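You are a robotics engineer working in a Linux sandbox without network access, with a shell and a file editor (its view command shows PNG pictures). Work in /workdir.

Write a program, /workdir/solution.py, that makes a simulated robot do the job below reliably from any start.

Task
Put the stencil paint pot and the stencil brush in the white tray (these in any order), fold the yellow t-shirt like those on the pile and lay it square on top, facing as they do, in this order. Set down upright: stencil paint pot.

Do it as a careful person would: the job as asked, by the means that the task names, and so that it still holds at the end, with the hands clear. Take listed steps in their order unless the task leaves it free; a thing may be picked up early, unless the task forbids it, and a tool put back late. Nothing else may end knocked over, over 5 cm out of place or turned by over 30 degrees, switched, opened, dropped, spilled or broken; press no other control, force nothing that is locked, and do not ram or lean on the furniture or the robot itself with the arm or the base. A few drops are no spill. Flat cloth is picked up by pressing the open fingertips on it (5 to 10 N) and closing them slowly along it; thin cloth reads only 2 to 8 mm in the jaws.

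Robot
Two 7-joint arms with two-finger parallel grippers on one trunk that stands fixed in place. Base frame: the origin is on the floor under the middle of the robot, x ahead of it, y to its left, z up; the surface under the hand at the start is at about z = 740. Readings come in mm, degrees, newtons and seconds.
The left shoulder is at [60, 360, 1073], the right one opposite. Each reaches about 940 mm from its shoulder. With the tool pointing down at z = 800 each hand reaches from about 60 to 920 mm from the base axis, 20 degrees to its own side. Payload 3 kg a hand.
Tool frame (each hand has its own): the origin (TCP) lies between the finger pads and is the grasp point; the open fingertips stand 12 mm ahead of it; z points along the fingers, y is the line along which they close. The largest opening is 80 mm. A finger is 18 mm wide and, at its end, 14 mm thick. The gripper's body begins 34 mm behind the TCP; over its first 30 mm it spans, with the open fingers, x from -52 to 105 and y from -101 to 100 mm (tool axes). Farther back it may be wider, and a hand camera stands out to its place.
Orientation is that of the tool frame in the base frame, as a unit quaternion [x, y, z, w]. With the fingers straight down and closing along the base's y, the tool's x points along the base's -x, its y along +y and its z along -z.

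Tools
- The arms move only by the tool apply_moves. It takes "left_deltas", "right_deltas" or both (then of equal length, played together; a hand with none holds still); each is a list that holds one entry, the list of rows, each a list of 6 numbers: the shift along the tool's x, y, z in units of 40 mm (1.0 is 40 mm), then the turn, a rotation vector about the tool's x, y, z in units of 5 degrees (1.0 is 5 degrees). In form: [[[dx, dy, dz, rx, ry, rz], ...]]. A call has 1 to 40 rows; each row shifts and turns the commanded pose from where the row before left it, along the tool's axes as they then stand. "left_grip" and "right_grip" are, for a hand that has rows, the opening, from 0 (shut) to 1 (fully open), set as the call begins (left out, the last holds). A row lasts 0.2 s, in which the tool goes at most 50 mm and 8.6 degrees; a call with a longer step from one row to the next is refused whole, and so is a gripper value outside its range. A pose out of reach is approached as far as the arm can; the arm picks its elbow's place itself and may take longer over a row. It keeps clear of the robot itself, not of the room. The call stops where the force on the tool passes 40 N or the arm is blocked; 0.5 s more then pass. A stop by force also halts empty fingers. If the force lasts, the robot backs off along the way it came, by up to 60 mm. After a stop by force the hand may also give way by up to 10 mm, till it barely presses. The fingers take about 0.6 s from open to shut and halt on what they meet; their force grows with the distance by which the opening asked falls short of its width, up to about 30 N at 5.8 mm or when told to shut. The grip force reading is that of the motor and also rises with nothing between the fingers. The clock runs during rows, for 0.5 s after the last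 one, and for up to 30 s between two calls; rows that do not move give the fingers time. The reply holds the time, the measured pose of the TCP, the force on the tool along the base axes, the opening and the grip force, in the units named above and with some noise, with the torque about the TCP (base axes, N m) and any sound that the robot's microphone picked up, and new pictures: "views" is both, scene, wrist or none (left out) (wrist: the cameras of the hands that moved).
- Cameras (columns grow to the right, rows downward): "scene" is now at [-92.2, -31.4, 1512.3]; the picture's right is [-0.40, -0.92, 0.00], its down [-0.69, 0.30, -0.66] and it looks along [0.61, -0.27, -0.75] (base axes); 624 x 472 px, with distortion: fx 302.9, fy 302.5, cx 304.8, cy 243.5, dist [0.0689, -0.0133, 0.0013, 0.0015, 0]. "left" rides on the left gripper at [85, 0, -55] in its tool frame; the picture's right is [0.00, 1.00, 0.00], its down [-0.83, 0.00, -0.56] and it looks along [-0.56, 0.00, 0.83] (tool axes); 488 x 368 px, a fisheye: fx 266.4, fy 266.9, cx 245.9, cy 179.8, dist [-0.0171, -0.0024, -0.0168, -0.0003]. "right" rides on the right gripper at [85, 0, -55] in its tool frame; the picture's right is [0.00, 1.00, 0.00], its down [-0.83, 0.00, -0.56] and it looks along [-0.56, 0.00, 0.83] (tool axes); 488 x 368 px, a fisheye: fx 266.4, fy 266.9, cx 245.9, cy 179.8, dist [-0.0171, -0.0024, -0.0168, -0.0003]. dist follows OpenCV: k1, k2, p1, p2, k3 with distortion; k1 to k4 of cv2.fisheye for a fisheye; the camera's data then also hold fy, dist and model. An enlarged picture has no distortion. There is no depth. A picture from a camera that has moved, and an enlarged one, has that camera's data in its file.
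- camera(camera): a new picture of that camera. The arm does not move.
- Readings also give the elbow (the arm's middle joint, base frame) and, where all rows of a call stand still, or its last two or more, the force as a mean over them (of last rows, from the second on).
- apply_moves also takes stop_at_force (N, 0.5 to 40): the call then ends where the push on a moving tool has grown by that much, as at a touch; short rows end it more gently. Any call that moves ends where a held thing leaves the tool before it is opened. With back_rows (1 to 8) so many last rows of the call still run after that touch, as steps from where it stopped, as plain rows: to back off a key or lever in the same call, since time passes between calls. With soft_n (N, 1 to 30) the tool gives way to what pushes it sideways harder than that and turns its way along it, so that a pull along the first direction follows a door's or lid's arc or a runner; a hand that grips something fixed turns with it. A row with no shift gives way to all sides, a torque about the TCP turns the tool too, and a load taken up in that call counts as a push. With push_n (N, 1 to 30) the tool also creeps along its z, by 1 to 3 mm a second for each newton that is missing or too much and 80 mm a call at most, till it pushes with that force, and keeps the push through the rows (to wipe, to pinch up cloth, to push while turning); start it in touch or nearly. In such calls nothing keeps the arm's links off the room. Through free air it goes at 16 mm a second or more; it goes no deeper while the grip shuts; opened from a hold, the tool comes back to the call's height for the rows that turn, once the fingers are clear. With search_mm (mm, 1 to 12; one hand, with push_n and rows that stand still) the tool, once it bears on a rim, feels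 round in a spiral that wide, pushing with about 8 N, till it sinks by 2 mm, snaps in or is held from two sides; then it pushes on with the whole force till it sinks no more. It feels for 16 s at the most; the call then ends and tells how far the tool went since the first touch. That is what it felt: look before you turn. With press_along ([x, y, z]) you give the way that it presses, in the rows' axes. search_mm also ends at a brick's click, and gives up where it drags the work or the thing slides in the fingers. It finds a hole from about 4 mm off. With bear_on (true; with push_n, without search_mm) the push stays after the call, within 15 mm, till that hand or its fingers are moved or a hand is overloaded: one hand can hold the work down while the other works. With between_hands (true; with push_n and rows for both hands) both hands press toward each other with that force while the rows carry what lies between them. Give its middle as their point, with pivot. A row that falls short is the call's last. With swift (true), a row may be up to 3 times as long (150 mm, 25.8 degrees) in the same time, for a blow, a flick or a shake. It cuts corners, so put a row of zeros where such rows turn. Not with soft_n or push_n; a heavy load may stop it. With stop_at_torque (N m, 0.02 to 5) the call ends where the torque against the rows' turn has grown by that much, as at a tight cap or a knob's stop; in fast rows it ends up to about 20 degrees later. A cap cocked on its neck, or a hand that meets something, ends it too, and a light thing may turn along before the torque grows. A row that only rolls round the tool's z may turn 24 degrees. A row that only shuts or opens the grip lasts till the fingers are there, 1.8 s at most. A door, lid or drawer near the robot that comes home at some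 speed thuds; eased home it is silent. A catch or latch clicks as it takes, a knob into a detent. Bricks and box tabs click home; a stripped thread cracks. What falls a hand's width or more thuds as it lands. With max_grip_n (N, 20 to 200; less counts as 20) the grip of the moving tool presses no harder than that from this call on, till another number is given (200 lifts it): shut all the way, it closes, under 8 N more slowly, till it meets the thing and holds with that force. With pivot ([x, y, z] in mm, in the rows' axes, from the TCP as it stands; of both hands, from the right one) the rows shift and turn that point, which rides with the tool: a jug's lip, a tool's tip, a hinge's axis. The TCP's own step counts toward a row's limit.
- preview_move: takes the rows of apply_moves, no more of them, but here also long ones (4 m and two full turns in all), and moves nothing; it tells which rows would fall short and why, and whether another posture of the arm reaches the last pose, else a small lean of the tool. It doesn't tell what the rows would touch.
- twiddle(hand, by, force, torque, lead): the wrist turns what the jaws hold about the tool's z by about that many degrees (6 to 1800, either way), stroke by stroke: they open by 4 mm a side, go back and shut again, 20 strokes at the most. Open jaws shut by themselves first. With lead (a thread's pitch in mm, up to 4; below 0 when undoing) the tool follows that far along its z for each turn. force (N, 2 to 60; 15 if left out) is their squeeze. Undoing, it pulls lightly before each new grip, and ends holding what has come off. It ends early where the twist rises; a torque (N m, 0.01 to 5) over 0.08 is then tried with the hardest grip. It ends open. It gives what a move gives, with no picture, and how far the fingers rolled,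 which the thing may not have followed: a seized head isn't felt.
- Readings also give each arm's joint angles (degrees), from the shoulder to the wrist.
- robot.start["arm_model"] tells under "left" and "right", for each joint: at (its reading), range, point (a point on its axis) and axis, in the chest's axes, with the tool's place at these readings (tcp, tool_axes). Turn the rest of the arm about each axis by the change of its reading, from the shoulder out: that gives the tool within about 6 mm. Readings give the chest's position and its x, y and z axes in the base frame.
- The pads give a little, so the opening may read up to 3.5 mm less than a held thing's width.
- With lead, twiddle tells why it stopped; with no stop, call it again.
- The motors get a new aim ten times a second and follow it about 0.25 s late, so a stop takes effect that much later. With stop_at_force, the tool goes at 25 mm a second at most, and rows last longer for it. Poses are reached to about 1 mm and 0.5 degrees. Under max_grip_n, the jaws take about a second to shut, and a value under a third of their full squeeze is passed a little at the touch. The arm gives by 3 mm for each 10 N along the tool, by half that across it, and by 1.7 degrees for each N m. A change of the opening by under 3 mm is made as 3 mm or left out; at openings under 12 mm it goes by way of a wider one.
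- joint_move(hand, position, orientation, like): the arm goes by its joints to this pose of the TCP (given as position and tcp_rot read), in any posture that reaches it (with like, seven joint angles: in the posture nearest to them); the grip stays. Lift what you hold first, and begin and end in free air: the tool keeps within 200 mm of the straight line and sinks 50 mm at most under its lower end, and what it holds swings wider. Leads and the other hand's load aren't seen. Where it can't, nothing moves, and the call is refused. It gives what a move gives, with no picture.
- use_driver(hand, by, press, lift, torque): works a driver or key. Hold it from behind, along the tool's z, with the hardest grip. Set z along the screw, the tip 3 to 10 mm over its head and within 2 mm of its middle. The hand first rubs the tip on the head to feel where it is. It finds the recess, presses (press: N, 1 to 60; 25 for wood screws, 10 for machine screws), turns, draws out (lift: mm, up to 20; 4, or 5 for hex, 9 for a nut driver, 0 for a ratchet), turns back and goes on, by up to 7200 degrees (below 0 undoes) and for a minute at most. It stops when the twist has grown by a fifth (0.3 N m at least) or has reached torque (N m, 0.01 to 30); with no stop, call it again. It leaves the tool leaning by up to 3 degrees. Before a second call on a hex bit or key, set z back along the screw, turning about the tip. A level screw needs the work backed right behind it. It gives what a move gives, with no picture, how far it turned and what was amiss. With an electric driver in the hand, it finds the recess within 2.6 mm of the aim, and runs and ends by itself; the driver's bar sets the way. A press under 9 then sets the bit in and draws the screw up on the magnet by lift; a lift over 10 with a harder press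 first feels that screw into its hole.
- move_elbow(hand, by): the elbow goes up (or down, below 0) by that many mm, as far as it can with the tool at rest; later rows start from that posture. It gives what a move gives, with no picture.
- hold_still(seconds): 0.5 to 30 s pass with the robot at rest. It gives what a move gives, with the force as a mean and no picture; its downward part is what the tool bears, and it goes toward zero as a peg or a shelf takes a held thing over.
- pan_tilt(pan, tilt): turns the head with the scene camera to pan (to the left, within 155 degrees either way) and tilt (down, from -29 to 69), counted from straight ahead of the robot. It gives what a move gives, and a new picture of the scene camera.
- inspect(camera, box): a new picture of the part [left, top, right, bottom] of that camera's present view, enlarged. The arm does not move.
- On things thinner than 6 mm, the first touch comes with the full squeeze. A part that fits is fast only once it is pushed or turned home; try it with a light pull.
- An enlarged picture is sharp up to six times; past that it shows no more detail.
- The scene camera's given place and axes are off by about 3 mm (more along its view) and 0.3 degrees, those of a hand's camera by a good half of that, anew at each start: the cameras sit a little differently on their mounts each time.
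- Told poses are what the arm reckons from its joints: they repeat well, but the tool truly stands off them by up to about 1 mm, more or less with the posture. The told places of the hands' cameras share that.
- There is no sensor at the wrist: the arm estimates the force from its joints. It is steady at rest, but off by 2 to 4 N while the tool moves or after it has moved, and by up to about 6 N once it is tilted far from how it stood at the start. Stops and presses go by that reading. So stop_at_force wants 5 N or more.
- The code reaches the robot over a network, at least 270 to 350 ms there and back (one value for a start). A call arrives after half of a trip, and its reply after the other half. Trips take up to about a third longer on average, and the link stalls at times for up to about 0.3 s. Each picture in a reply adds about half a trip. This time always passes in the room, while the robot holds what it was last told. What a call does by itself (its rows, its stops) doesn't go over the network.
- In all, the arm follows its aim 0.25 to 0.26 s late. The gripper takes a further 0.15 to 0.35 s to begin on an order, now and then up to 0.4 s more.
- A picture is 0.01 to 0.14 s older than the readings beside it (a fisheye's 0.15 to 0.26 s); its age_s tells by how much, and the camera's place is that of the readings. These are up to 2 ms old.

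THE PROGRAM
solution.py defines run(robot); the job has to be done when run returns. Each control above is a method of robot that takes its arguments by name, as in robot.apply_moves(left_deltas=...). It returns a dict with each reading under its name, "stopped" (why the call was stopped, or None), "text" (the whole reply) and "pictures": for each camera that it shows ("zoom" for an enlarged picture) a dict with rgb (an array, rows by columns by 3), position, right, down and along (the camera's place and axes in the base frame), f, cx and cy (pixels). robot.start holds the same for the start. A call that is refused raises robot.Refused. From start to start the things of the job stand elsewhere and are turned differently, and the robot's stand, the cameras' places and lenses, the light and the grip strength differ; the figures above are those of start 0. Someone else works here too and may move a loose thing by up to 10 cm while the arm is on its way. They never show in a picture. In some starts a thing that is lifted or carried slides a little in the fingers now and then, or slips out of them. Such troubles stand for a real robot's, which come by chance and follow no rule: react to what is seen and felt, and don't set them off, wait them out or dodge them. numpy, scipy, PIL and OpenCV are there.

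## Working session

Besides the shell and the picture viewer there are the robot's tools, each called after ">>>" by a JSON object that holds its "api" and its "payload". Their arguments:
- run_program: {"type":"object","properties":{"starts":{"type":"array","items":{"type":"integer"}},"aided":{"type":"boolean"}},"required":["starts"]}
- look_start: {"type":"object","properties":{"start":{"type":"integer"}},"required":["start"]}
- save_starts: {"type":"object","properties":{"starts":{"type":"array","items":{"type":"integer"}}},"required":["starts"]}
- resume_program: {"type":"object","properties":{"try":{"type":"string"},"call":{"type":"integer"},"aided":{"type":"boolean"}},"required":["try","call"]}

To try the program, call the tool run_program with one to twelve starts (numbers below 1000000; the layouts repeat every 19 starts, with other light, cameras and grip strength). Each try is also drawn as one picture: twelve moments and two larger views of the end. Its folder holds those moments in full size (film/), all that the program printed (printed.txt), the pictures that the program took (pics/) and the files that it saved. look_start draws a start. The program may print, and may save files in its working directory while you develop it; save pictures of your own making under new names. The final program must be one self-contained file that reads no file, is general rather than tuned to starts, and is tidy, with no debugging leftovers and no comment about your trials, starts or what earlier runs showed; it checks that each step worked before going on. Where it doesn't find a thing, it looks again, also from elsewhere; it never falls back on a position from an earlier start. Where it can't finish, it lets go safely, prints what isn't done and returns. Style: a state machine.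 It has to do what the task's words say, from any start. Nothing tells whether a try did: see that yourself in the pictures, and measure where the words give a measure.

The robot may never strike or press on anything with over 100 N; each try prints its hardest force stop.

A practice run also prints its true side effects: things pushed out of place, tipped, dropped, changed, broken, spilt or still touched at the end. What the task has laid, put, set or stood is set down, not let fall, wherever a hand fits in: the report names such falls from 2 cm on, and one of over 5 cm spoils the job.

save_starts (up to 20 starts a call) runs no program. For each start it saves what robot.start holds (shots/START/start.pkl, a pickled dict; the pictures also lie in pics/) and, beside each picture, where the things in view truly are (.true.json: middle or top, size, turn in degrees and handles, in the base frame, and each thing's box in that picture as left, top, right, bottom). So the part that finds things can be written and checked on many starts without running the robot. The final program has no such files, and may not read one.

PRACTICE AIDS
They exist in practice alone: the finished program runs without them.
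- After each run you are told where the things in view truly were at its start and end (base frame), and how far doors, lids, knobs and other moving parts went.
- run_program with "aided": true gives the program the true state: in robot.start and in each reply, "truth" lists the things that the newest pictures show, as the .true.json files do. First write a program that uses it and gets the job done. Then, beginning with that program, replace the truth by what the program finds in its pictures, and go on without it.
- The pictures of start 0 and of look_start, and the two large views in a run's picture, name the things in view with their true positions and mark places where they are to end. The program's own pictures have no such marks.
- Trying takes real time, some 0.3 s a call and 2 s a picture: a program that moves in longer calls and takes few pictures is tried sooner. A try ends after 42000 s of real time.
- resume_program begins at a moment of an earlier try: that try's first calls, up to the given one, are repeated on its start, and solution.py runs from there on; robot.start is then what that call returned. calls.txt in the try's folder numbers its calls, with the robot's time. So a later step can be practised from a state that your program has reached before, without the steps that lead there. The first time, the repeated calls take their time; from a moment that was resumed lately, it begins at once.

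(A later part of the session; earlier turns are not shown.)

```bash
mkdir -p /workdir/dev && cd /workdir/dev && cat > lib0.py <<'E'
import numpy as np, cv2, time
from scipy.spatial.transform import Rotation as Rot, Slerp
from PIL import Image

DOWN = np.diag([-1.0, 1.0, -1.0])
def Rz(d): return Rot.from_euler('z', d, degrees=True).as_matrix()
def Rax(ax, d):
    ax=np.array(ax,float); return Rot.from_rotvec(ax/np.linalg.norm(ax)*np.radians(d)).as_matrix()
def down(yaw=0.0): return Rz(yaw) @ DOWN
def V(*a): return np.array(a, float)

class Bot:
    def __init__(s, robot):
        s.r = robot; s.last = robot.start; s.n=0
        s.state = dict(robot.start)
    def upd(s, rep):
        s.last = rep; s.state.update(rep)
        if rep.get('stopped'): print('   STOPPED', rep['stopped'])
        return rep
    def pose(s, h):
        return np.array(s.state[h+'_position'], float), Rot.from_quat(s.state[h+'_tcp_rot']).as_matrix()
    def rows(s, h, poses):
        p, R = s.pose(h); out = []
        for q, Q in poses:
            out.append([float(v) for v in np.r_[R.T @ (q-p)/40, np.degrees(Rot.from_matrix(R.T @ Q).as_rotvec())/5]])
            p, R = q, Q
        return out
    def path(s, ways, step=40, turn=7.5, grip=None, views='none', **kw):
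        """ways: {hand: [(p,R),...]} equal lengths"""
        cur = {h: s.pose(h) for h in ways}; seq = {h: [] for h in ways}
        for k in range(len(next(iter(ways.values())))):
            n = 1
            for h in ways:
                p, R = cur[h]; q, Q = ways[h][k]
                if Q is None: Q = R
                n = max(n, int(np.ceil(np.linalg.norm(q-p)/step)), int(np.ceil(np.degrees(Rot.from_matrix(R.T@Q).magnitude())/turn)))
            for h in ways:
                p, R = cur[h]; q, Q = ways[h][k]
                if Q is None: Q = R
                w = Rot.from_matrix(R.T@Q).as_rotvec()
                for i in range(1, n+1):
                    seq[h].append((p+(q-p)*i/n, R @ Rot.from_rotvec(w*i/n).as_matrix()))
                cur[h] = (q, Q)
        N = len(next(iter(seq.values())))
        for a in range(0, N, 40):
            args = dict(kw)
            for h in ways:
                args[h+'_deltas'] = [s.rows(h, seq[h][a:a+40])]
                if grip is not None: args[h+'_grip'] = grip[h] if isinstance(grip, dict) else grip
            rep = s.upd(s.r.apply_moves(views=views if a+40 >= N else 'none', **args))
            if rep['stopped']: break
        for h in ways:
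            e = np.linalg.norm(s.pose(h)[0]-cur[h][0])
            if e > 4 and not rep['stopped']: print('   short', h, s.pose(h)[0], 'wanted', cur[h][0].round(), rep['text'][:300] if e>15 else '')
        return rep
    def go(s, h, p, R=None, **kw): return s.path({h: [(np.array(p,float), R)]}, **kw)
    def still(s, hands, n=3, grip=None, **kw):
        args = dict(kw)
        for h in hands:
            args[h+'_deltas'] = [[[0.0]*6]*n]
            if grip is not None: args[h+'_grip'] = grip
        return s.upd(s.r.apply_moves(**args))
    def show(s, tag, hands=('left','right')):
        print(tag, 't', s.state['t'], *[f"| {h[0]} {s.state[h+'_position']} F{s.state[h+'_contact_force']} gap {s.state[h+'_finger_gap']} gf {s.state[h+'_gripper_force']}" for h in hands])
    def cam(s, c): return s.r.camera(camera=c)['pictures'][c]
    def zoom(s, c, box): return s.r.inspect(camera=c, box=[int(b) for b in box])['pictures']['zoom']
def truth(rep, name):
    for t in rep.get('truth', {}).get('things', []) if isinstance(rep.get('truth'), dict) else rep.get('truth', []):
        if t['name'] == name: return t
E
cat > e1.py <<'E'
def run(robot):
    b = Bot(robot)
    print(robot.start.get('truth'))
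    b.path({'right':[(V(600,-522,930),down(0))],'left':[(V(480,150,1000),down(-60))]},views='wrist'); b.show('a')
    print(b.last['text'])
    b.go('right',V(560,-522,850),Rax([0,1,0],-20)@down(0),views='wrist')
    b.go('right',V(560,-350,830),Rz(-90)@Rax([0,1,0],-25)@down(0),views='wrist')
    # pinch test at the hem middle
    b.go('right',V(490,-227,800),down(90)); b.show('b')
    b.go('right',V(490,-227,745),down(90),step=10,stop_at_force=5); b.show('touch')
    print(b.last['text'])
    b.still(['right'],5,push_n=7); b.show('push')
    b.still(['right'],10,grip=0,push_n=7,views='wrist'); b.show('pinch')
    print(b.last['text'])
    b.go('right',V(490,-227,850),down(90),step=20,views='both'); b.show('lift')
    b.cam('left')
    b.go('right',V(490,-227,1000),down(90),step=20,views='both'); b.show('lift')
    b.cam('left')
    print(b.last.get('truth'))
    b.go('right',V(490,-227,1200),down(90),step=20,views='both'); b.show('lift')
    b.cam('left')
    b.go('right',V(490,-227,1000),down(90),step=20)
    b.go('right',V(300,-227,770),down(90),step=20,views='both'); b.show('lay')
    b.still(['right'],4,grip=1)
    b.go('right',V(400,-227,1000),down(0),views='both')
    print(b.last.get('truth'))
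E
cat lib0.py e1.py > ../solution.py
```

```text
(no output)
```

>>> {"api": "run_program", "payload": {"starts": [18], "aided": true}}

```text
start 18: the program ran to its end; ended at 32 s after 17 calls; force stops 0; side effects: none; picture: runs/003_start18/film.png
truly, at the start (base frame, mm): stencil paint pot middle [571.0, 301.0, 766.0], turned -41.0 degrees; white tray inside top [774.0, 205.0, 744.0], turned -103.0 degrees; stencil brush middle [494.0, 78.0, 782.0], turned 169.0 degrees; yellow t-shirt middle [689.0, -230.0, 742.0], its own corners (two of the hem, then the upper outer ends) [[460.0, -61.0, 742.0], [456.0, -394.0, 742.0], [801.0, -483.0, 743.0], [807.0, 21.0, 743.0]], the middle of its top edge [892.0, -232.0, 742.0], 100% lying open; white tray middle [774.0, 205.0, 760.0], turned -103.0 degrees; folded yellow t-shirt middle [583.0, -522.0, 771.0], turned -91.0 degrees; folded yellow t-shirt middle [593.0, -520.0, 750.0], turned -93.0 degrees
truly, at the end (base frame, mm): stencil paint pot middle [571.0, 301.0, 766.0], turned -41.0 degrees; white tray inside top [774.0, 205.0, 744.0], turned -103.0 degrees; stencil brush middle [494.0, 78.0, 782.0], turned 169.0 degrees; yellow t-shirt middle [689.0, -230.0, 742.0], its own corners (two of the hem, then the upper outer ends) [[460.0, -61.0, 742.0], [456.0, -394.0, 742.0], [801.0, -483.0, 743.0], [807.0, 21.0, 743.0]], the middle of its top edge [892.0, -232.0, 742.0], 100% lying open; white tray middle [774.0, 205.0, 760.0], turned -103.0 degrees; folded yellow t-shirt middle [583.0, -522.0, 771.0], turned -91.0 degrees; folded yellow t-shirt middle [593.0, -520.0, 750.0], turned -93.0 degrees
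0. -227. 1200.] t: 21.3
left_position: [480.3, 149.7, 999.5]
left_tcp_rot: [0.499, 0.866, -0.002, -0.001]
left_contact_force: [-0.1, -0.5, 1.5]
left_ft_torque: [0.1, 0.03, 0.04]
left_finger_gap: 80.1
left_gripper_force: 0.0
left_joint angles: [17.7, -7.9, 8.8, 138.9, 1.8, 49.0, -34.7]
left_elbow: [92.1, 337.1, 1396
lift t 21.3 | l [480.3, 149.7, 999.5] F[-0.1, -0.5, 1.5] gap 80.1 gf 0.0 | r [525.9, -323.1, 785.2] F[0.1, 0.8, -1.1] gap 0.0 gf 18.4
   short right [ 524.7 -324.1  786.2] wanted [ 490. -227. 1000.] t: 23.0
left_position: [480.2, 149.7, 999.5]
left_tcp_rot: [0.499, 0.866, -0.002, -0.001]
left_contact_force: [0.0, -0.5, 1.4]
left_ft_torque: [0.1, 0.03, 0.05]
left_finger_gap: 80.1
left_gripper_force: 0.0
left_joint angles: [17.7, -7.9, 8.8, 138.9, 1.8, 49.0, -34.7]
left_elbow: [92.1, 337.1, 1396.
   short right [ 523.6 -324.3  786. ] wanted [ 300. -227.  770.] t: 24.0
left_position: [480.3, 149.7, 999.5]
left_tcp_rot: [0.499, 0.866, -0.002, -0.001]
left_contact_force: [0.0, -0.6, 1.4]
left_ft_torque: [0.11, 0.03, 0.04]
left_finger_gap: 80.1
left_gripper_force: 0.1
left_joint angles: [17.7, -7.9, 8.8, 138.9, 1.8, 49.0, -34.7]
left_elbow: [92.1, 337.1, 1396
lay t 24.0 | l [480.3, 149.7, 999.5] F[0.0, -0.6, 1.4] gap 80.1 gf 0.1 | r [523.6, -324.3, 786.0] F[0.6, 0.6, -0.7] gap 0.0 gf 18.3
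[{'name': 'stencil paint pot', 'centre': [571.0, 301.0, 766.0], 'size': [42.0, 42.0, 52.0], 'yaw': -41.0, 'tilt': 0, 'foot_top_z': [740.0, 792.0]}, {'name': 'white tray inside', 'top': [774.0, 205.0, 744.0], 'size': [136.0, 116.0], 'yaw': -103.0}, {'name': 'stencil brush', 'centre': [494.0, 78.0, 782.0], 'size': [27.0, 27.0, 84.0], 'yaw': 169.0, 'tilt': 0, 'foot_top_z': [740.0, 824.0]}, {'name': 'yellow t-shirt', 'centre': [689.0, -230.0, 742.0], 'corners': [[460.0, -61.0, 742.0], [456.0, -394.0, 742.0], [801.0, -483.0, 743.0], [807.0, 21.0, 743.0]], 'top_z': 748.0, 'own_corners': [[460.0, -61.0, 742.0], [456.0, -394.0, 742.0], [801.0, -483.0, 743.0], [807.0, 21.0, 743.0]], 'lies_open': 1.0, 'neck': [892.0, -232.0, 742.0]}, {'name': 'white tray', 'centre': [774.0, 205.0, 760.0], 'size': [150.0, 130.0, 40.0], 'yaw': -103.0, 'tilt': 0, 'foot_top_z': [740.0, 780.0]}, {'name': 'folded yellow t-shirt', 'centre': [583.0, -522.0, 771.0], 'size': [189.0, 229.0, 21.0], 'yaw': -91.0, 'tilt': 0, 'foot_top_z': [761.0, 782.0]}, {'name': 'folded yellow t-shirt', 'centre': [593.0, -520.0, 750.0], 'size': [189.0, 229.0, 21.0], 'yaw': -93.0, 'tilt': 0, 'foot_top_z': [738.0, 762.0]}]
```

```bash
cd /workdir/runs/003_start18; ls . pics film; cat calls.txt | cut -c1-200; head -c 6000 printed.txt
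```

```text
.:
calls.txt
film
film.png
pics
printed.txt
solution.py

film:
00_0s.png
01_7s.png
02_7s.png
03_13s.png
04_18s.png
05_20s.png
06_20s.png
07_21s.png
08_24s.png
09_32s.png
10_32s.png
11_32s.png

pics:
000_left.json
000_left.png
000_right.json
000_right.png
000_scene.json
000_scene.png
001_left.json
001_left.png
001_right.json
001_right.png
002_right.json
002_right.png
003_right.json
003_right.png
009_right.json
009_right.png
010_right.json
010_right.png
010_scene.json
010_scene.png
011_left.json
011_left.png
012_right.json
012_right.png
012_scene.json
012_scene.png
013_left.json
013_left.png
014_right.json
014_right.png
014_scene.json
014_scene.png
015_left.json
015_left.png
017_right.json
017_right.png
017_scene.json
017_scene.png
019_right.json
019_right.png
019_scene.json
019_scene.png
1 2.3 s apply_moves
2 4.0 s apply_moves
3 7.5 s apply_moves
4 10.2 s apply_moves
5 11.2 s apply_moves
6 13.0 s apply_moves
7 16.8 s apply_moves
8 17.9 s apply_moves
9 18.5 s camera
10 19.6 s apply_moves
11 20.2 s camera
12 21.3 s apply_moves
13 21.9 s camera
14 23.0 s apply_moves
15 24.0 s apply_moves
16 26.7 s apply_moves
17 31.8 s apply_moves
[{'name': 'stencil paint pot', 'centre': [571.0, 301.0, 766.0], 'size': [42.0, 42.0, 52.0], 'yaw': -41.0, 'tilt': 0, 'foot_top_z': [740.0, 792.0]}, {'name': 'white tray inside', 'top': [774.0, 205.0, 744.0], 'size': [136.0, 116.0], 'yaw': -103.0}, {'name': 'stencil brush', 'centre': [494.0, 78.0, 782.0], 'size': [27.0, 27.0, 84.0], 'yaw': 169.0, 'tilt': 0, 'foot_top_z': [740.0, 824.0]}, {'name': 'yellow t-shirt', 'centre': [689.0, -230.0, 742.0], 'corners': [[460.0, -61.0, 742.0], [456.0, -394.0, 742.0], [801.0, -483.0, 743.0], [807.0, 21.0, 743.0]], 'top_z': 748.0, 'own_corners': [[460.0, -61.0, 742.0], [456.0, -394.0, 742.0], [801.0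, -483.0, 743.0], [807.0, 21.0, 743.0]], 'lies_open': 1.0, 'neck': [892.0, -232.0, 742.0]}, {'name': 'white tray', 'centre': [774.0, 205.0, 760.0], 'size': [150.0, 130.0, 40.0], 'yaw': -103.0, 'tilt': 0, 'foot_top_z': [740.0, 780.0]}, {'name': 'folded yellow t-shirt', 'centre': [583.0, -522.0, 771.0], 'size': [189.0, 229.0, 21.0], 'yaw': -91.0, 'tilt': 0, 'foot_top_z': [761.0, 782.0]}, {'name': 'folded yellow t-shirt', 'centre': [593.0, -520.0, 750.0], 'size': [189.0, 229.0, 21.0], 'yaw': -93.0, 'tilt': 0, 'foot_top_z': [738.0, 762.0]}]
a t 2.3 | l [479.7, 150.2, 999.6] F[1.2, 0.9, 0.3] gap 80.1 gf 0.0 | r [599.7, -521.7, 930.2] F[-0.6, 1.8, -1.0] gap 80.1 gf 0.1
t: 2.3
left_position: [479.7, 150.2, 999.6]
left_tcp_rot: [0.501, 0.865, 0.0, -0.001]
left_contact_force: [1.2, 0.9, 0.3]
left_ft_torque: [0.09, 0.13, 0.1]
left_finger_gap: 80.1
left_gripper_force: 0.0
left_joint angles: [17.7, -8.0, 8.8, 139.0, 1.7, 49.0, -34.8]
left_elbow: [91.0, 337.1, 1396.9]
right_position: [599.7, -521.7, 930.2]
right_tcp_rot: [-0.002, 1.0, 0.002, 0.0]
right_contact_force: [-0.6, 1.8, -1.0]
right_ft_torque: [-0.17, 0.18, -0.05]
right_finger_gap: 80.1
right_gripper_force: 0.1
right_joint angles: [-9.8, 13.4, -7.0, 123.6, 2.7, 43.1, -18.8]
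right_elbow: [208.9, -396.0, 1360.9]
left joints allow a turn about the tool's z of: [170.0, -150.0]
right joints allow a turn about the tool's z of: [140.0, -200.0]
chest position: [0.0, 0.3, 1073.0]
chest axes: [[1.0, 0.0, -0.0001], [0.0, 1.0, -0.0004], [0.0001, 0.0004, 1.0]]
head pan, tilt: [-6.5, 47.4]
   short right [ 535.2 -308.3  819.6] wanted [ 490. -227.  800.] t: 10.2
left_position: [480.2, 149.8, 999.5]
left_tcp_rot: [0.499, 0.866, -0.002, -0.001]
left_contact_force: [0.0, -0.6, 1.3]
left_ft_torque: [0.09, 0.01, 0.0]
left_finger_gap: 80.1
left_gripper_force: 0.2
left_joint angles: [17.7, -7.9, 8.8, 139.0, 1.8, 49.0, -34.7]
left_elbow: [90.8, 337.0, 1397.
b t 10.2 | l [480.2, 149.8, 999.5] F[0.0, -0.6, 1.3] gap 80.1 gf 0.2 | r [535.2, -308.3, 819.6] F[0.1, 1.2, -1.3] gap 80.1 gf 0.1
   short right [ 535.  -309.4  819.5] wanted [ 490. -227.  745.] t: 11.2
left_position: [480.3, 149.6, 999.5]
left_tcp_rot: [0.499, 0.866, -0.002, -0.001]
left_contact_force: [0.1, -0.6, 1.4]
left_ft_torque: [0.08, 0.02, -0.01]
left_finger_gap: 80.1
left_gripper_force: 0.0
left_joint angles: [17.7, -7.9, 8.8, 138.9, 1.8, 49.0, -34.7]
left_elbow: [92.1, 337.1, 139
touch t 11.2 | l [480.3, 149.6, 999.5] F[0.1, -0.6, 1.4] gap 80.1 gf 0.0 | r [535.0, -309.4, 819.5] F[0.3, 1.7, -1.5] gap 80.1 gf 0.1
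t: 11.2
left_position: [480.3, 149.6, 999.5]
left_tcp_rot: [0.499, 0.866, -0.002, -0.001]
left_contact_force: [0.1, -0.6, 1.4]
left_ft_torque: [0.08, 0.02, -0.01]
left_finger_gap: 80.1
left_gripper_force: 0.0
left_joint angles: [17.7, -7.9, 8.8, 138.9, 1.8, 49.0, -34.7]
left_elbow: [92.1, 337.1, 1396.9]
right_position: [535.0, -309.4, 819.5]
right_tcp_rot: [0.957, 0.225, -0.132, 0.126]
right_contact_force: [0.3, 1.7, -1.5]
right_ft_torque: [-0.13, 0.08, 0.03]
right_finger_gap: 80.1
right_gripper_force: 0.1
right_joint angles: [90.4, 98.5, -85.3, 124.5, 78.7, 90.4, 118.9]
right_elbow: [140.0, -48.0, 1020.2]
right hand out of reach, approached as far as the arm can: row 1 (row 1: joint 2, 7 at its end (1 is at the shoulder); short by 8.0 mm and 7.0 degrees)
right joints allow a turn about the tool's z of: [0.0, -360.0]
chest position: [0.0, -0.1, 1073.0]
chest axes: [[1.0, 0.0, 0.0], [0.0, 1.0, 0.0], [0.0, 0.0, 1.0]]
head pan, tilt: [-6.5, 47.4]
push t 13.0 | l [480.3, 149.7, 999.5] F[0.0, -0.6, 1.3] gap 80.1 gf 0.0 | r [532.5, -313.2, 805.9] F[0.2, 1.0, -0.9] gap 80.1 gf 0.1
pinch t 16.8 | l [480.2, 149.7, 999.5] F[-0.2, -0.5, 1.5] gap 80.1 gf 0.1 | r [526.4, -322.0, 780.2] F[-0.5, 1.6, -1.4] gap 0.0 gf 18.3
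t: 16.8
left_position: [480.2, 149.7, 999.5]
left_tcp_rot: [0.499, 0.866, -0.002, -0.001]
left_contact_force: [-0.2, -0.5, 1.5]
left_mean force: [-0.08, -0.55, 1.41]
left_ft_torque: [0.1, 0.03, 0.04]
left_finger_gap: 80.1
left_gripper_force: 0.1
left_joint angles: [17.7, -7.9, 8.8, 138.9, 1.8, 49.0, -34.7]
left_elbow: [92.1, 337.1, 1396.9]
right_position: [526.4, -322.0, 780.2]
right_tcp_rot: [0.957, 0.225, -0.132, 0.126]
right_contact_force: [-0.5, 1.6, -1.4]
right_mean force: [0.22, 1.53, -1.1]
right_ft_torque: [-0.06, -0.07, 0.13]
right_finger_gap: 0.0
right_gripper_force: 18.3
right_joint angles: [90.6, 99.2, -80.1, 125.6, 82.2, 86.5, 118.6]
right_elbow: [138.0, -48.9, 1008.9]
right joints allow a turn about the tool's z of: [0.0, -360.0]
chest position: [-0.1, -0.1, 1073.0]
chest axes: [[1.0, 0.0, 0.0001], [0.0, 1.0, 0.0], [-0.0001, 0.0, 1.0]]
head pan, tilt: [-6.5, 47.4]
   short right [ 526.9 -322.1  781.5] wanted [ 490. -227.  850.] t: 17.9
left_position: [480.3, 149.7, 999.5]
left_tcp_rot: [0.499, 0.866, -0.002, -0.001]
left_contact_force: [0.0, -0.6, 1.3]
left_ft_torque: [0.11, 0.05, 0.04]
left_finger_gap: 80.1
left_gripper_force: 0.1
left_joint angles: [17.7, -7.9, 8.8, 138.9, 1.8, 49.0, -34.7]
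left_elbow: [92.1, 337.1, 1396
lift t 17.9 | l [480.3, 149.7, 999.5] F[0.0, -0.6, 1.3] gap 80.1 gf 0.1 | r [526.9, -322.1, 781.5] F[0.0, 1.3, -1.4] gap 0.0 gf 18.1
   short right [ 525.8 -323.   782.4] wanted [ 490. -227. 1000.] t: 19.6
left_position: [480.3, 149.7, 999.5]
left_tcp_rot: [0.499, 0.866, -0.002, -0.001]
left_contact_force: [0.0, -0.6, 1.4]
left_ft
```

View /workdir/runs/003_start18/film.png

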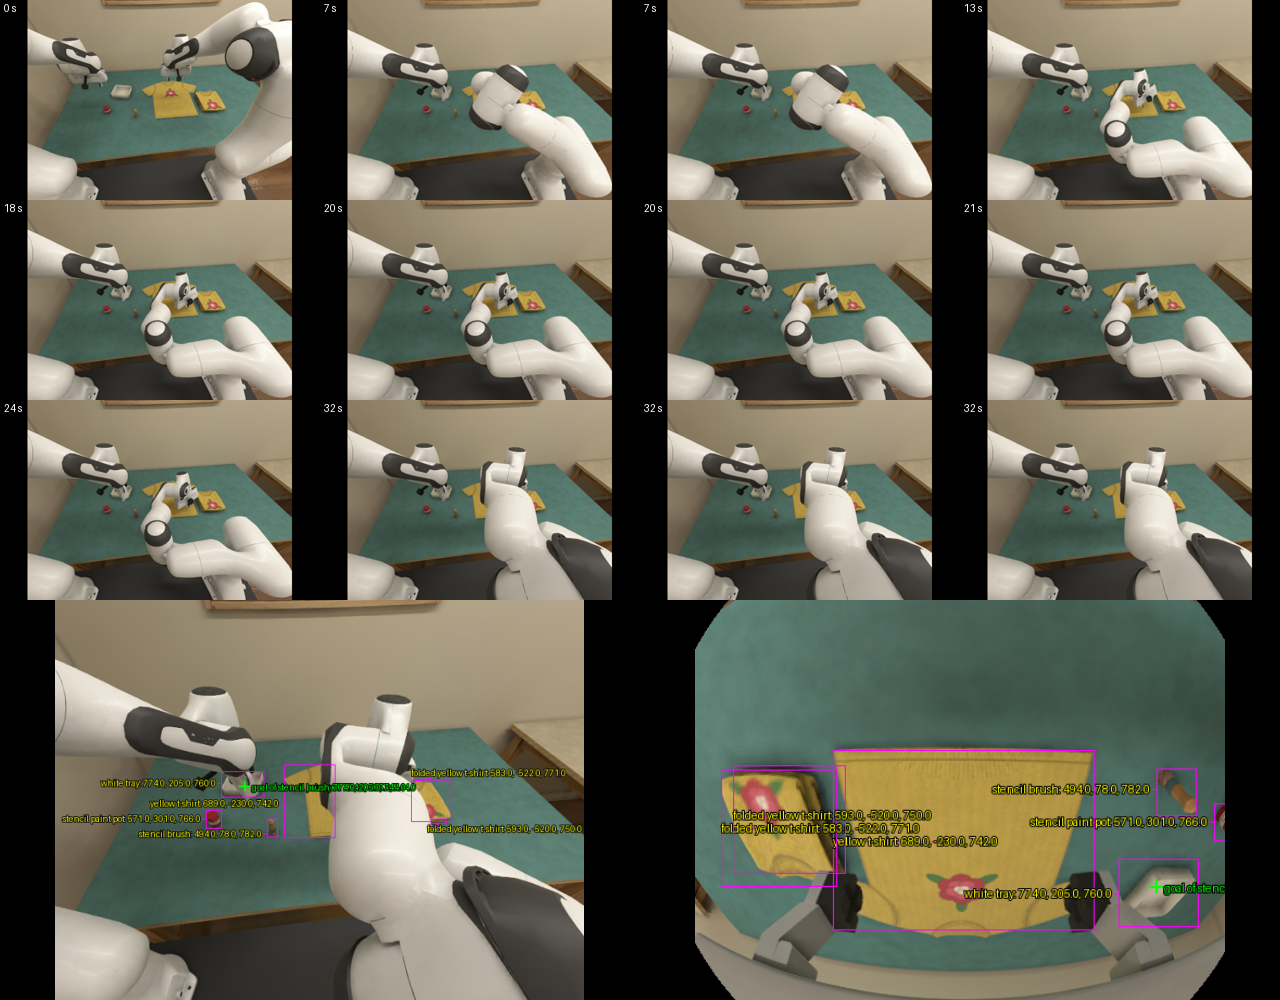

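```bash
cd /workdir; cat > dev/mont.py <<'E'
import sys
from PIL import Image, ImageDraw
out=sys.argv[1]; cols=int(sys.argv[2]); w=int(sys.argv[3]); fs=sys.argv[4:]
ims=[Image.open(f).convert('RGB') for f in fs]
h=max(int(im.height*w/im.width) for im in ims)
W=Image.new('RGB',(w*cols,h*((len(ims)+cols-1)//cols)))
for k,(im,f) in enumerate(zip(ims,fs)):
    im=im.resize((w,int(im.height*w/im.width)),Image.LANCZOS)
    ImageDraw.Draw(im).text((3,3),'/'.join(f.split('/')[-3:]).replace('/pics','')[-40:],fill=(255,0,255))
    W.paste(im,((k%cols)*w,(k//cols)*h))
W.save(out)
E
python3 dev/mont.py pics/m.png 3 640 runs/003_start18/pics/00[123]_right.png
```

```text
(no output)
```

View /workdir/pics/m.png

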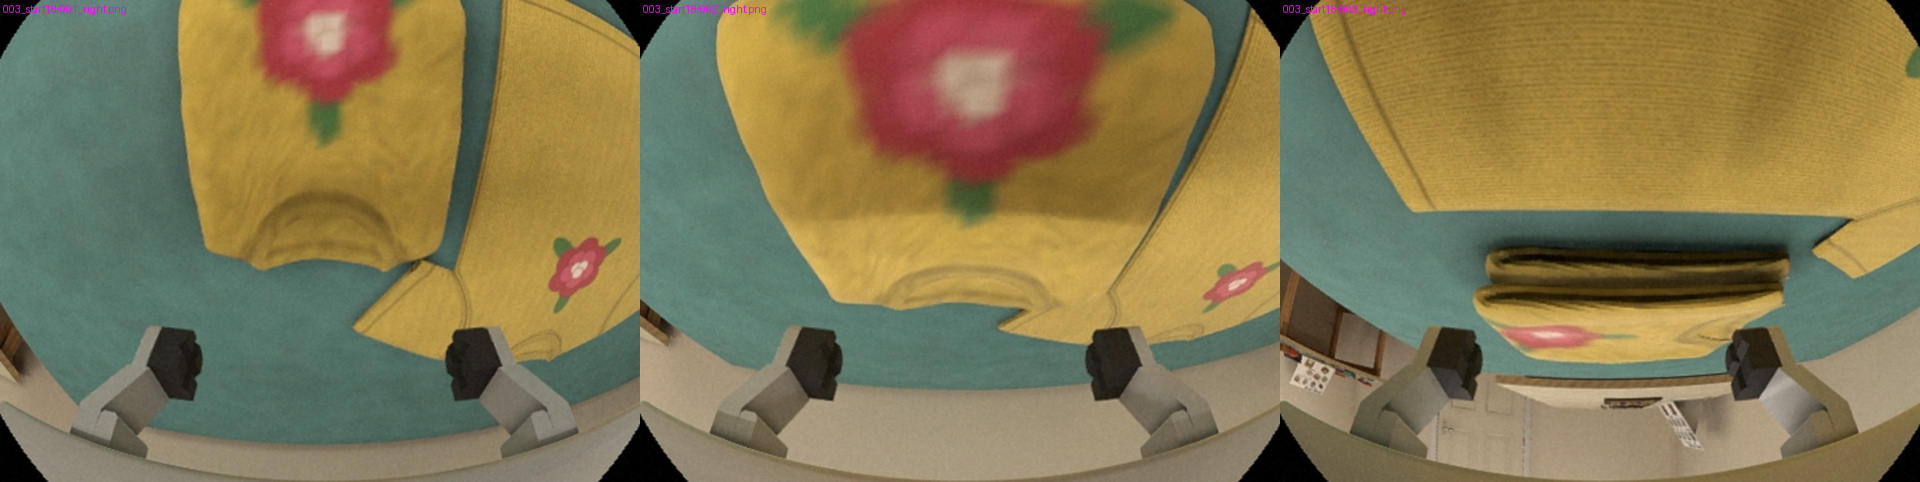

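```bash
cd /workdir/dev; sed -i "s/, rep\['text'\]\[:300\] if e>15 else ''/, [l for l in rep['text'].split(chr(10)) if 'reach' in l or 'short' in l]/" lib0.py
cat > e1.py <<'E'
def sh(rep):
    t=truth(rep,'yellow t-shirt')
    if t: print('   shirt',{k:v for k,v in t.items() if k in('centre','own_corners','neck','top_z','lies_open')})
def run(robot):
    b = Bot(robot)
    b.path({'right':[(V(490,-227,900),down(90))],'left':[(V(430,60,950),Rz(-90)@Rax([0,1,0],-30)@down(0))]}); b.show('a')
    b.go('right',V(490,-227,775),down(90)); b.show('b')
    b.go('right',V(490,-227,745),down(90),step=5,stop_at_force=5); b.show('touch')
    b.still(['right'],5,push_n=7,views='wrist'); b.show('push')
    b.still(['right'],10,grip=0,push_n=7,views='wrist'); b.show('pinch')
    b.cam('left')
    b.go('right',V(490,-227,850),down(90),step=20,views='both'); b.show('lift'); sh(b.last)
    b.cam('left')
    b.go('right',V(490,-227,1000),down(90),step=20,views='both'); b.show('lift'); sh(b.last)
    b.cam('left')
    b.go('right',V(550,-227,1220),down(90),step=20,views='both'); b.show('lift'); sh(b.last)
    b.cam('left')
    b.go('right',V(650,-227,1100),down(90),step=20)
    b.go('right',V(350,-227,780),down(90),step=20,views='both'); b.show('lay'); sh(b.last)
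    b.still(['right'],4,grip=1)
    b.go('right',V(400,-227,1000),down(0),views='both'); sh(b.last)
E
cat lib0.py e1.py > ../solution.py
```

```text
(no output)
```

>>> {"api": "run_program", "payload": {"starts": [18], "aided": true}}

```text
start 18: the program ran to its end; ended at 38 s after 16 calls; force stops 0; side effects: none; picture: runs/004_start18/film.png
truly, at the start (base frame, mm): stencil paint pot middle [571.0, 301.0, 766.0], turned -41.0 degrees; white tray inside top [774.0, 205.0, 744.0], turned -103.0 degrees; stencil brush middle [494.0, 78.0, 782.0], turned 169.0 degrees; yellow t-shirt middle [689.0, -230.0, 742.0], its own corners (two of the hem, then the upper outer ends) [[460.0, -61.0, 742.0], [456.0, -394.0, 742.0], [801.0, -483.0, 743.0], [807.0, 21.0, 743.0]], the middle of its top edge [892.0, -232.0, 742.0], 100% lying open; white tray middle [774.0, 205.0, 760.0], turned -103.0 degrees; folded yellow t-shirt middle [583.0, -522.0, 771.0], turned -91.0 degrees; folded yellow t-shirt middle [593.0, -520.0, 750.0], turned -93.0 degrees
truly, at the end (base frame, mm): stencil paint pot middle [571.0, 301.0, 766.0], turned -41.0 degrees; white tray inside top [774.0, 205.0, 744.0], turned -103.0 degrees; stencil brush middle [494.0, 78.0, 782.0], turned 169.0 degrees; yellow t-shirt middle [528.0, -239.0, 763.0], its own corners (two of the hem, then the upper outer ends) [[397.0, -209.0, 741.0], [385.0, -277.0, 741.0], [667.0, -295.0, 742.0], [685.0, -206.0, 743.0]], the middle of its top edge [622.0, -225.0, 742.0], 36% lying open; folded yellow t-shirt middle [583.0, -522.0, 771.0], turned -91.0 degrees; white tray middle [774.0, 205.0, 760.0], turned -103.0 degrees; folded yellow t-shirt middle [593.0, -520.0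, 750.0], turned -93.0 degrees
0.5] gap 80.1 gf 0.0 | r [489.7, -227.3, 899.9] F[-0.4, -0.1, -1.0] gap 80.1 gf 0.1
b t 5.0 | l [429.9, 60.5, 949.7] F[1.1, -0.2, 0.8] gap 80.1 gf 0.1 | r [490.1, -227.2, 775.2] F[1.1, -0.6, -0.8] gap 80.1 gf 0.0
   STOPPED stopped in row 7 (right hand): the force on the tool changed by as much as was asked; the commanded pose now lies on the row's line, as far along as the tool got
touch t 7.1 | l [430.0, 60.4, 949.6] F[1.1, -0.3, 0.7] gap 80.1 gf 0.0 | r [490.3, -227.2, 755.0] F[0.5, -0.5, 0.4] gap 80.1 gf 0.0
push t 8.8 | l [429.9, 60.4, 949.6] F[1.1, -0.3, 0.7] gap 80.1 gf 0.0 | r [490.1, -226.9, 753.6] F[-0.2, -0.8, 6.2] gap 79.8 gf 0.0
pinch t 14.2 | l [430.0, 60.4, 949.6] F[1.0, 0.0, 1.2] gap 80.1 gf 0.1 | r [491.1, -226.9, 754.3] F[0.5, -1.2, 6.2] gap 5.7 gf 29.9
   short right [ 488.8 -227.3  846.1] wanted [ 490. -227.  850.] []
lift t 16.6 | l [430.1, 60.4, 949.5] F[1.0, -0.2, 1.2] gap 80.1 gf 0.1 | r [488.8, -227.3, 846.1] F[-0.2, 0.5, -2.1] gap 5.7 gf 29.7
   shirt {'centre': [641.0, -228.0, 759.0], 'top_z': 849.0, 'own_corners': [[421.0, -161.0, 742.0], [423.0, -303.0, 742.0], [753.0, -471.0, 743.0], [738.0, 20.0, 743.0]], 'lies_open': 0.88, 'neck': [839.0, -226.0, 742.0]}
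lift t 19.7 | l [430.1, 60.4, 949.5] F[0.8, -0.1, 1.3] gap 80.1 gf 0.0 | r [489.4, -226.0, 1000.7] F[0.5, 0.4, -1.1] gap 5.7 gf 30.0
   shirt {'centre': [555.0, -221.0, 822.0], 'top_z': 1003.0, 'own_corners': [[444.0, -252.0, 898.0], [442.0, -273.0, 873.0], [612.0, -424.0, 752.0], [576.0, 2.0, 743.0]], 'lies_open': 0.54, 'neck': [725.0, -218.0, 742.0]}
lift t 23.6 | l [430.1, 60.4, 949.6] F[0.9, -0.2, 0.8] gap 80.1 gf 0.0 | r [551.1, -227.5, 1218.9] F[0.2, -0.2, -2.8] gap 5.7 gf 30.0
   shirt {'centre': [558.0, -236.0, 1007.0], 'top_z': 1221.0, 'own_corners': [[506.0, -178.0, 1095.0], [506.0, -300.0, 1099.0], [596.0, -297.0, 856.0], [645.0, -248.0, 855.0]], 'lies_open': 0.12, 'neck': [559.0, -224.0, 828.0]}
lay t 31.9 | l [429.9, 60.3, 949.7] F[0.4, 0.3, 0.8] gap 80.1 gf 0.2 | r [349.8, -228.0, 779.3] F[1.3, 0.5, -2.0] gap 5.7 gf 30.5
   shirt {'centre': [526.0, -239.0, 764.0], 'top_z': 812.0, 'own_corners': [[397.0, -209.0, 741.0], [385.0, -277.0, 741.0], [667.0, -295.0, 743.0], [687.0, -205.0, 749.0]], 'lies_open': 0.35, 'neck': [622.0, -225.0, 742.0]}
   shirt {'centre': [528.0, -239.0, 763.0], 'top_z': 811.0, 'own_corners': [[397.0, -209.0, 741.0], [385.0, -277.0, 741.0], [667.0, -295.0, 742.0], [685.0, -206.0, 743.0]], 'lies_open': 0.36, 'neck': [622.0, -225.0, 742.0]}
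```

```bash
cd /workdir; ls runs/004_start18/pics/*.png; python3 dev/mont.py pics/m.png 4 480 $(ls runs/004_start18/pics/*.png | tail -n +4)
```

```text
runs/004_start18/pics/000_left.png
runs/004_start18/pics/000_right.png
runs/004_start18/pics/000_scene.png
runs/004_start18/pics/005_right.png
runs/004_start18/pics/006_right.png
runs/004_start18/pics/008_left.png
runs/004_start18/pics/009_right.png
runs/004_start18/pics/009_scene.png
runs/004_start18/pics/010_left.png
runs/004_start18/pics/011_right.png
runs/004_start18/pics/011_scene.png
runs/004_start18/pics/012_left.png
runs/004_start18/pics/013_right.png
runs/004_start18/pics/013_scene.png
runs/004_start18/pics/014_left.png
runs/004_start18/pics/016_right.png
runs/004_start18/pics/016_scene.png
runs/004_start18/pics/018_right.png
runs/004_start18/pics/018_scene.png
```

View /workdir/pics/m.png

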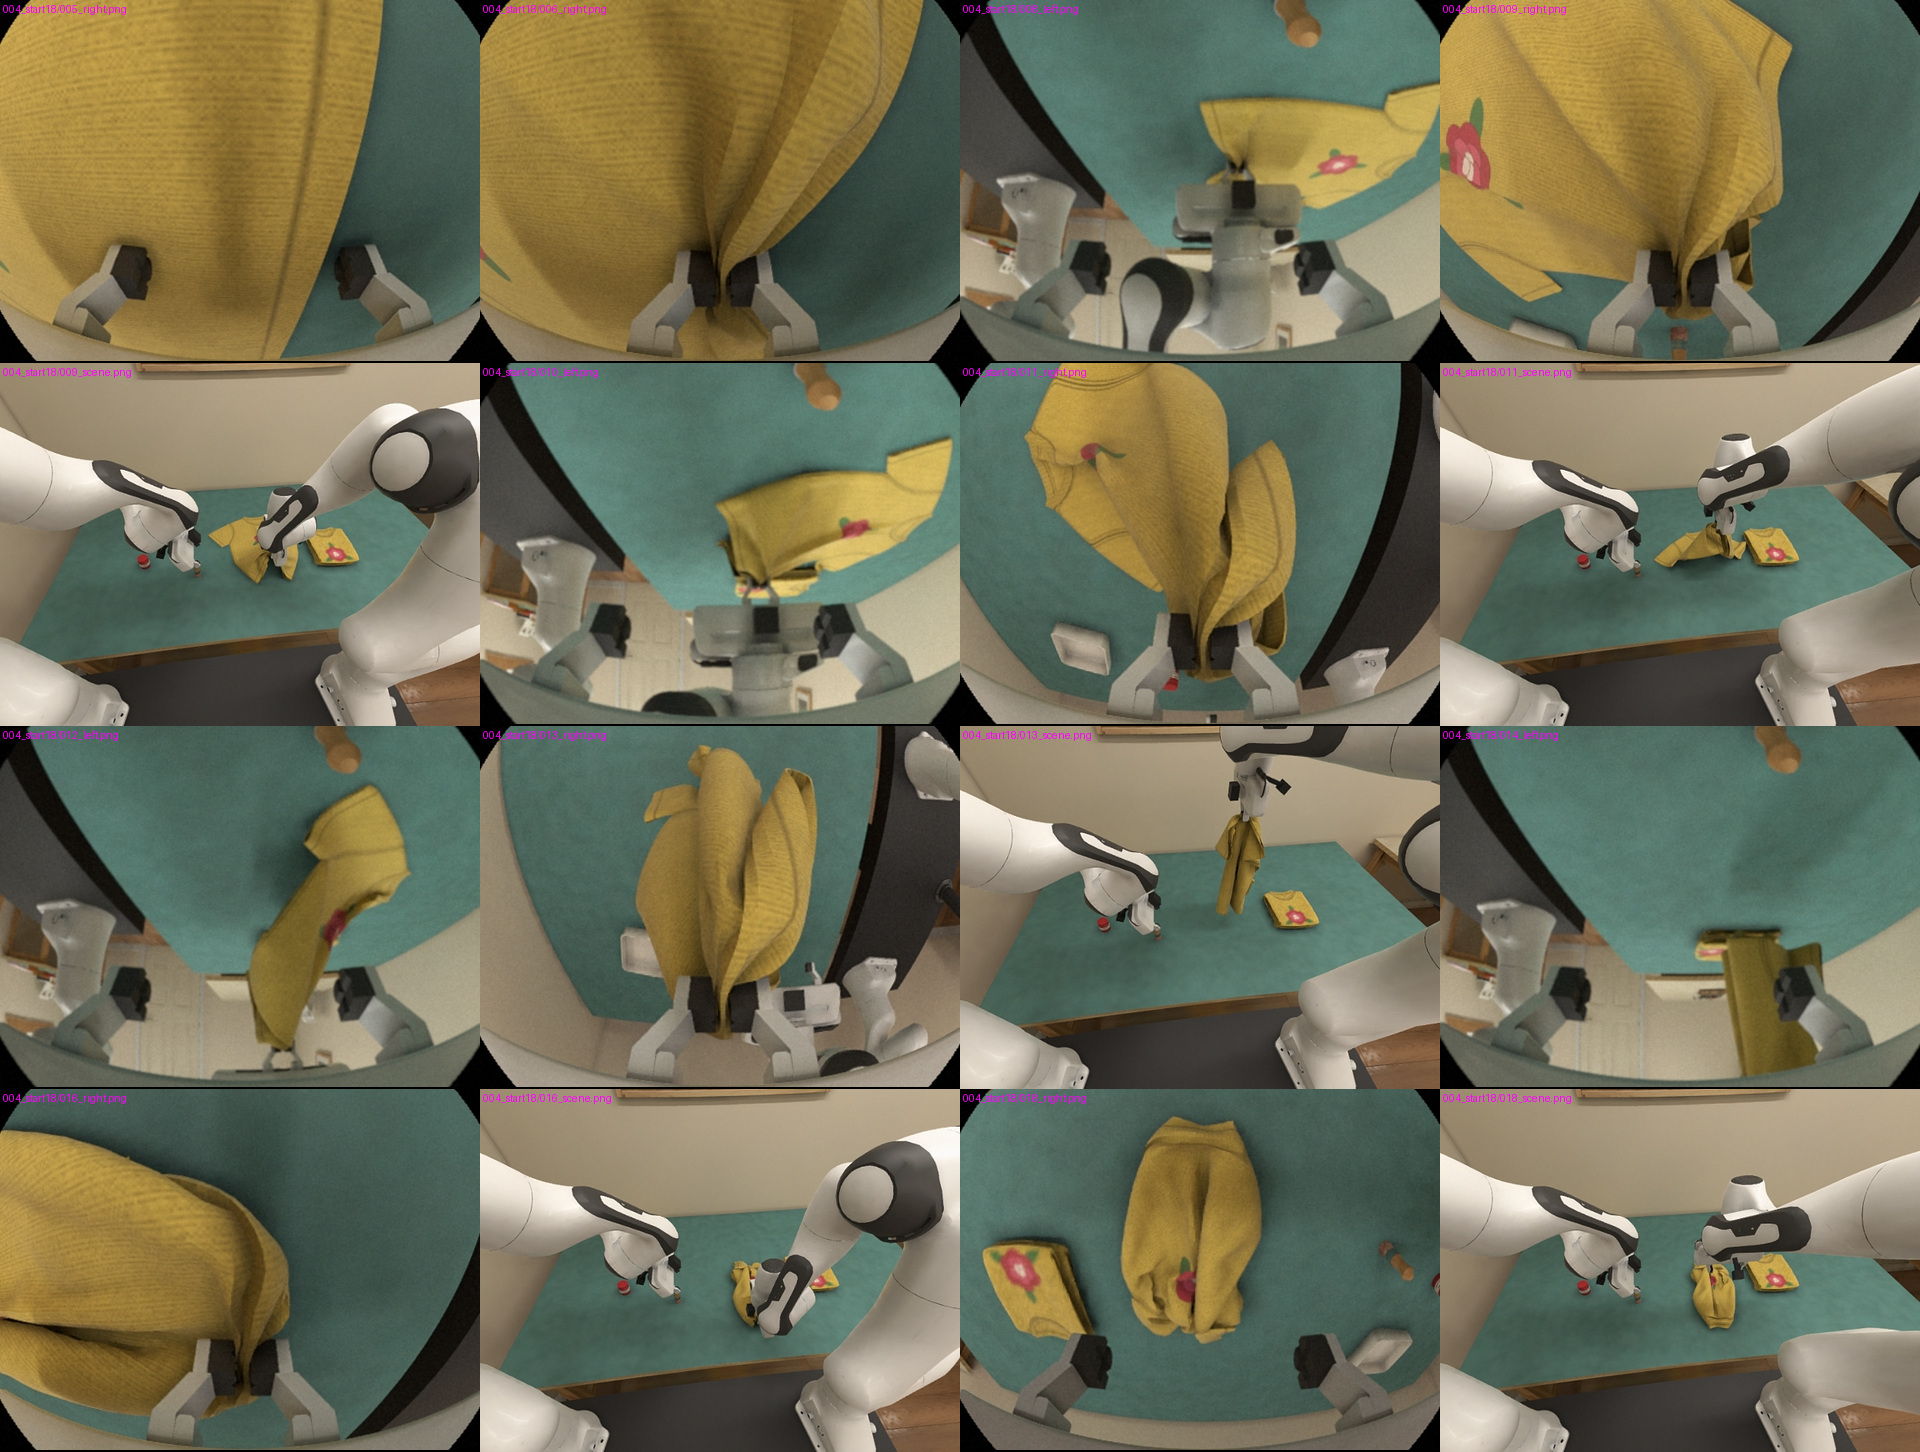

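```bash
which gcc g++ cc clang tcc rustc go java node as ld gfortran; python3 -m pip list 2>/dev/null; python3 -c "import numba" ; python3 -c "import ctypes; print('ctypes ok')"; lscpu | head -40; cat /workdir/runs/004_start18/calls.txt; ls -la --time-style=full-iso /workdir/runs/004_start18/ /workdir/runs/004_start18/pics | head -30
```

```text
ctypes ok
1 3.4 s apply_moves
2 5.0 s apply_moves
3 7.1 s apply_moves
4 8.8 s apply_moves
5 14.2 s apply_moves
6 14.7 s camera
7 16.6 s apply_moves
8 17.2 s camera
9 19.7 s apply_moves
10 20.3 s camera
11 23.6 s apply_moves
12 24.1 s camera
13 26.7 s apply_moves
14 31.9 s apply_moves
15 34.5 s apply_moves
16 37.9 s apply_moves
/workdir/runs/004_start18/:
total 1012
drwxr-xr-x 4 agent agent    4096 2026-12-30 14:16:43.149141108 +0000 .
drwxr-xr-x 5 agent agent    4096 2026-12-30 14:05:41.101109458 +0000 ..
-rw-r--r-- 1 agent agent     319 1970-01-01 00:00:00.000000000 +0000 calls.txt
drwxr-xr-x 2 agent agent    4096 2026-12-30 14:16:43.141141107 +0000 film
-rw-r--r-- 1 agent agent 1001802 1970-01-01 00:00:00.000000000 +0000 film.png
drwxr-xr-x 2 agent agent    4096 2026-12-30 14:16:29.655491662 +0000 pics
-rw-r--r-- 1 agent agent    2545 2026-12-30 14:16:29.685140464 +0000 printed.txt
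-rw-r--r-- 1 agent agent    4691 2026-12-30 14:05:41.111463828 +0000 solution.py

/workdir/runs/004_start18/pics:
total 5456
drwxr-xr-x 2 agent agent   4096 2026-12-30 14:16:29.655491662 +0000 .
drwxr-xr-x 4 agent agent   4096 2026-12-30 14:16:43.149141108 +0000 ..
-rw-r--r-- 1 agent agent    269 1970-01-01 00:00:00.000000000 +0000 000_left.json
-rw-r--r-- 1 agent agent 250994 1970-01-01 00:00:00.000000000 +0000 000_left.png
-rw-r--r-- 1 agent agent    274 1970-01-01 00:00:00.000000000 +0000 000_right.json
-rw-r--r-- 1 agent agent 267584 1970-01-01 00:00:00.000000000 +0000 000_right.png
-rw-r--r-- 1 agent agent    273 1970-01-01 00:00:00.000000000 +0000 000_scene.json
-rw-r--r-- 1 agent agent 346584 1970-01-01 00:00:00.000000000 +0000 000_scene.png
-rw-r--r-- 1 agent agent    278 1970-01-01 00:00:00.000000000 +0000 005_right.json
-rw-r--r-- 1 agent agent 260664 1970-01-01 00:00:00.000000000 +0000 005_right.png
-rw-r--r-- 1 agent agent    276 1970-01-01 00:00:00.000000000 +0000 006_right.json
-rw-r--r-- 1 agent agent 259939 1970-01-01 00:00:00.000000000 +0000 006_right.png
-rw-r--r-- 1 agent agent    272 1970-01-01 00:00:00.000000000 +0000 008_left.json
-rw-r--r-- 1 agent agent 262388 1970-01-01 00:00:00.000000000 +0000 008_left.png
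-rw-r--r-- 1 agent agent    274 1970-01-01 00:00:00.000000000 +0000 009_right.json
-rw-r--r-- 1 agent agent 270659 1970-01-01 00:00:00.000000000 +0000 009_right.png
-rw-r--r-- 1 agent agent    277 1970-01-01 00:00:00.000000000 +0000 009_scene.jsonwhich: no gcc in (/usr/local/sbin:/usr/local/bin:/usr/sbin:/usr/bin:/sbin:/bin)
which: no g++ in (/usr/local/sbin:/usr/local/bin:/usr/sbin:/usr/bin:/sbin:/bin)
which: no cc in (/usr/local/sbin:/usr/local/bin:/usr/sbin:/usr/bin:/sbin:/bin)
which: no clang in (/usr/local/sbin:/usr/local/bin:/usr/sbin:/usr/bin:/sbin:/bin)
which: no tcc in (/usr/local/sbin:/usr/local/bin:/usr/sbin:/usr/bin:/sbin:/bin)
which: no rustc in (/usr/local/sbin:/usr/local/bin:/usr/sbin:/usr/bin:/sbin:/bin)
which: no go in (/usr/local/sbin:/usr/local/bin:/usr/sbin:/usr/bin:/sbin:/bin)
which: no java in (/usr/local/sbin:/usr/local/bin:/usr/sbin:/usr/bin:/sbin:/bin)
which: no node in (/usr/local/sbin:/usr/local/bin:/usr/sbin:/usr/bin:/sbin:/bin)
which: no as in (/usr/local/sbin:/usr/local/bin:/usr/sbin:/usr/bin:/sbin:/bin)
which: no ld in (/usr/local/sbin:/usr/local/bin:/usr/sbin:/usr/bin:/sbin:/bin)
which: no gfortran in (/usr/local/sbin:/usr/local/bin:/usr/sbin:/usr/bin:/sbin:/bin)
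Traceback (most recent call last):
  File "<string>", line 1, in <module>
    import numba
ModuleNotFoundError: No module named 'numba'
bash: lscpu: command not found
```

```bash
cd /workdir; python3 dev/mont.py pics/m.png 2 976 runs/004_start18/pics/{006_right,009_right,011_right,018_right}.png
```

```text
(no output)
```

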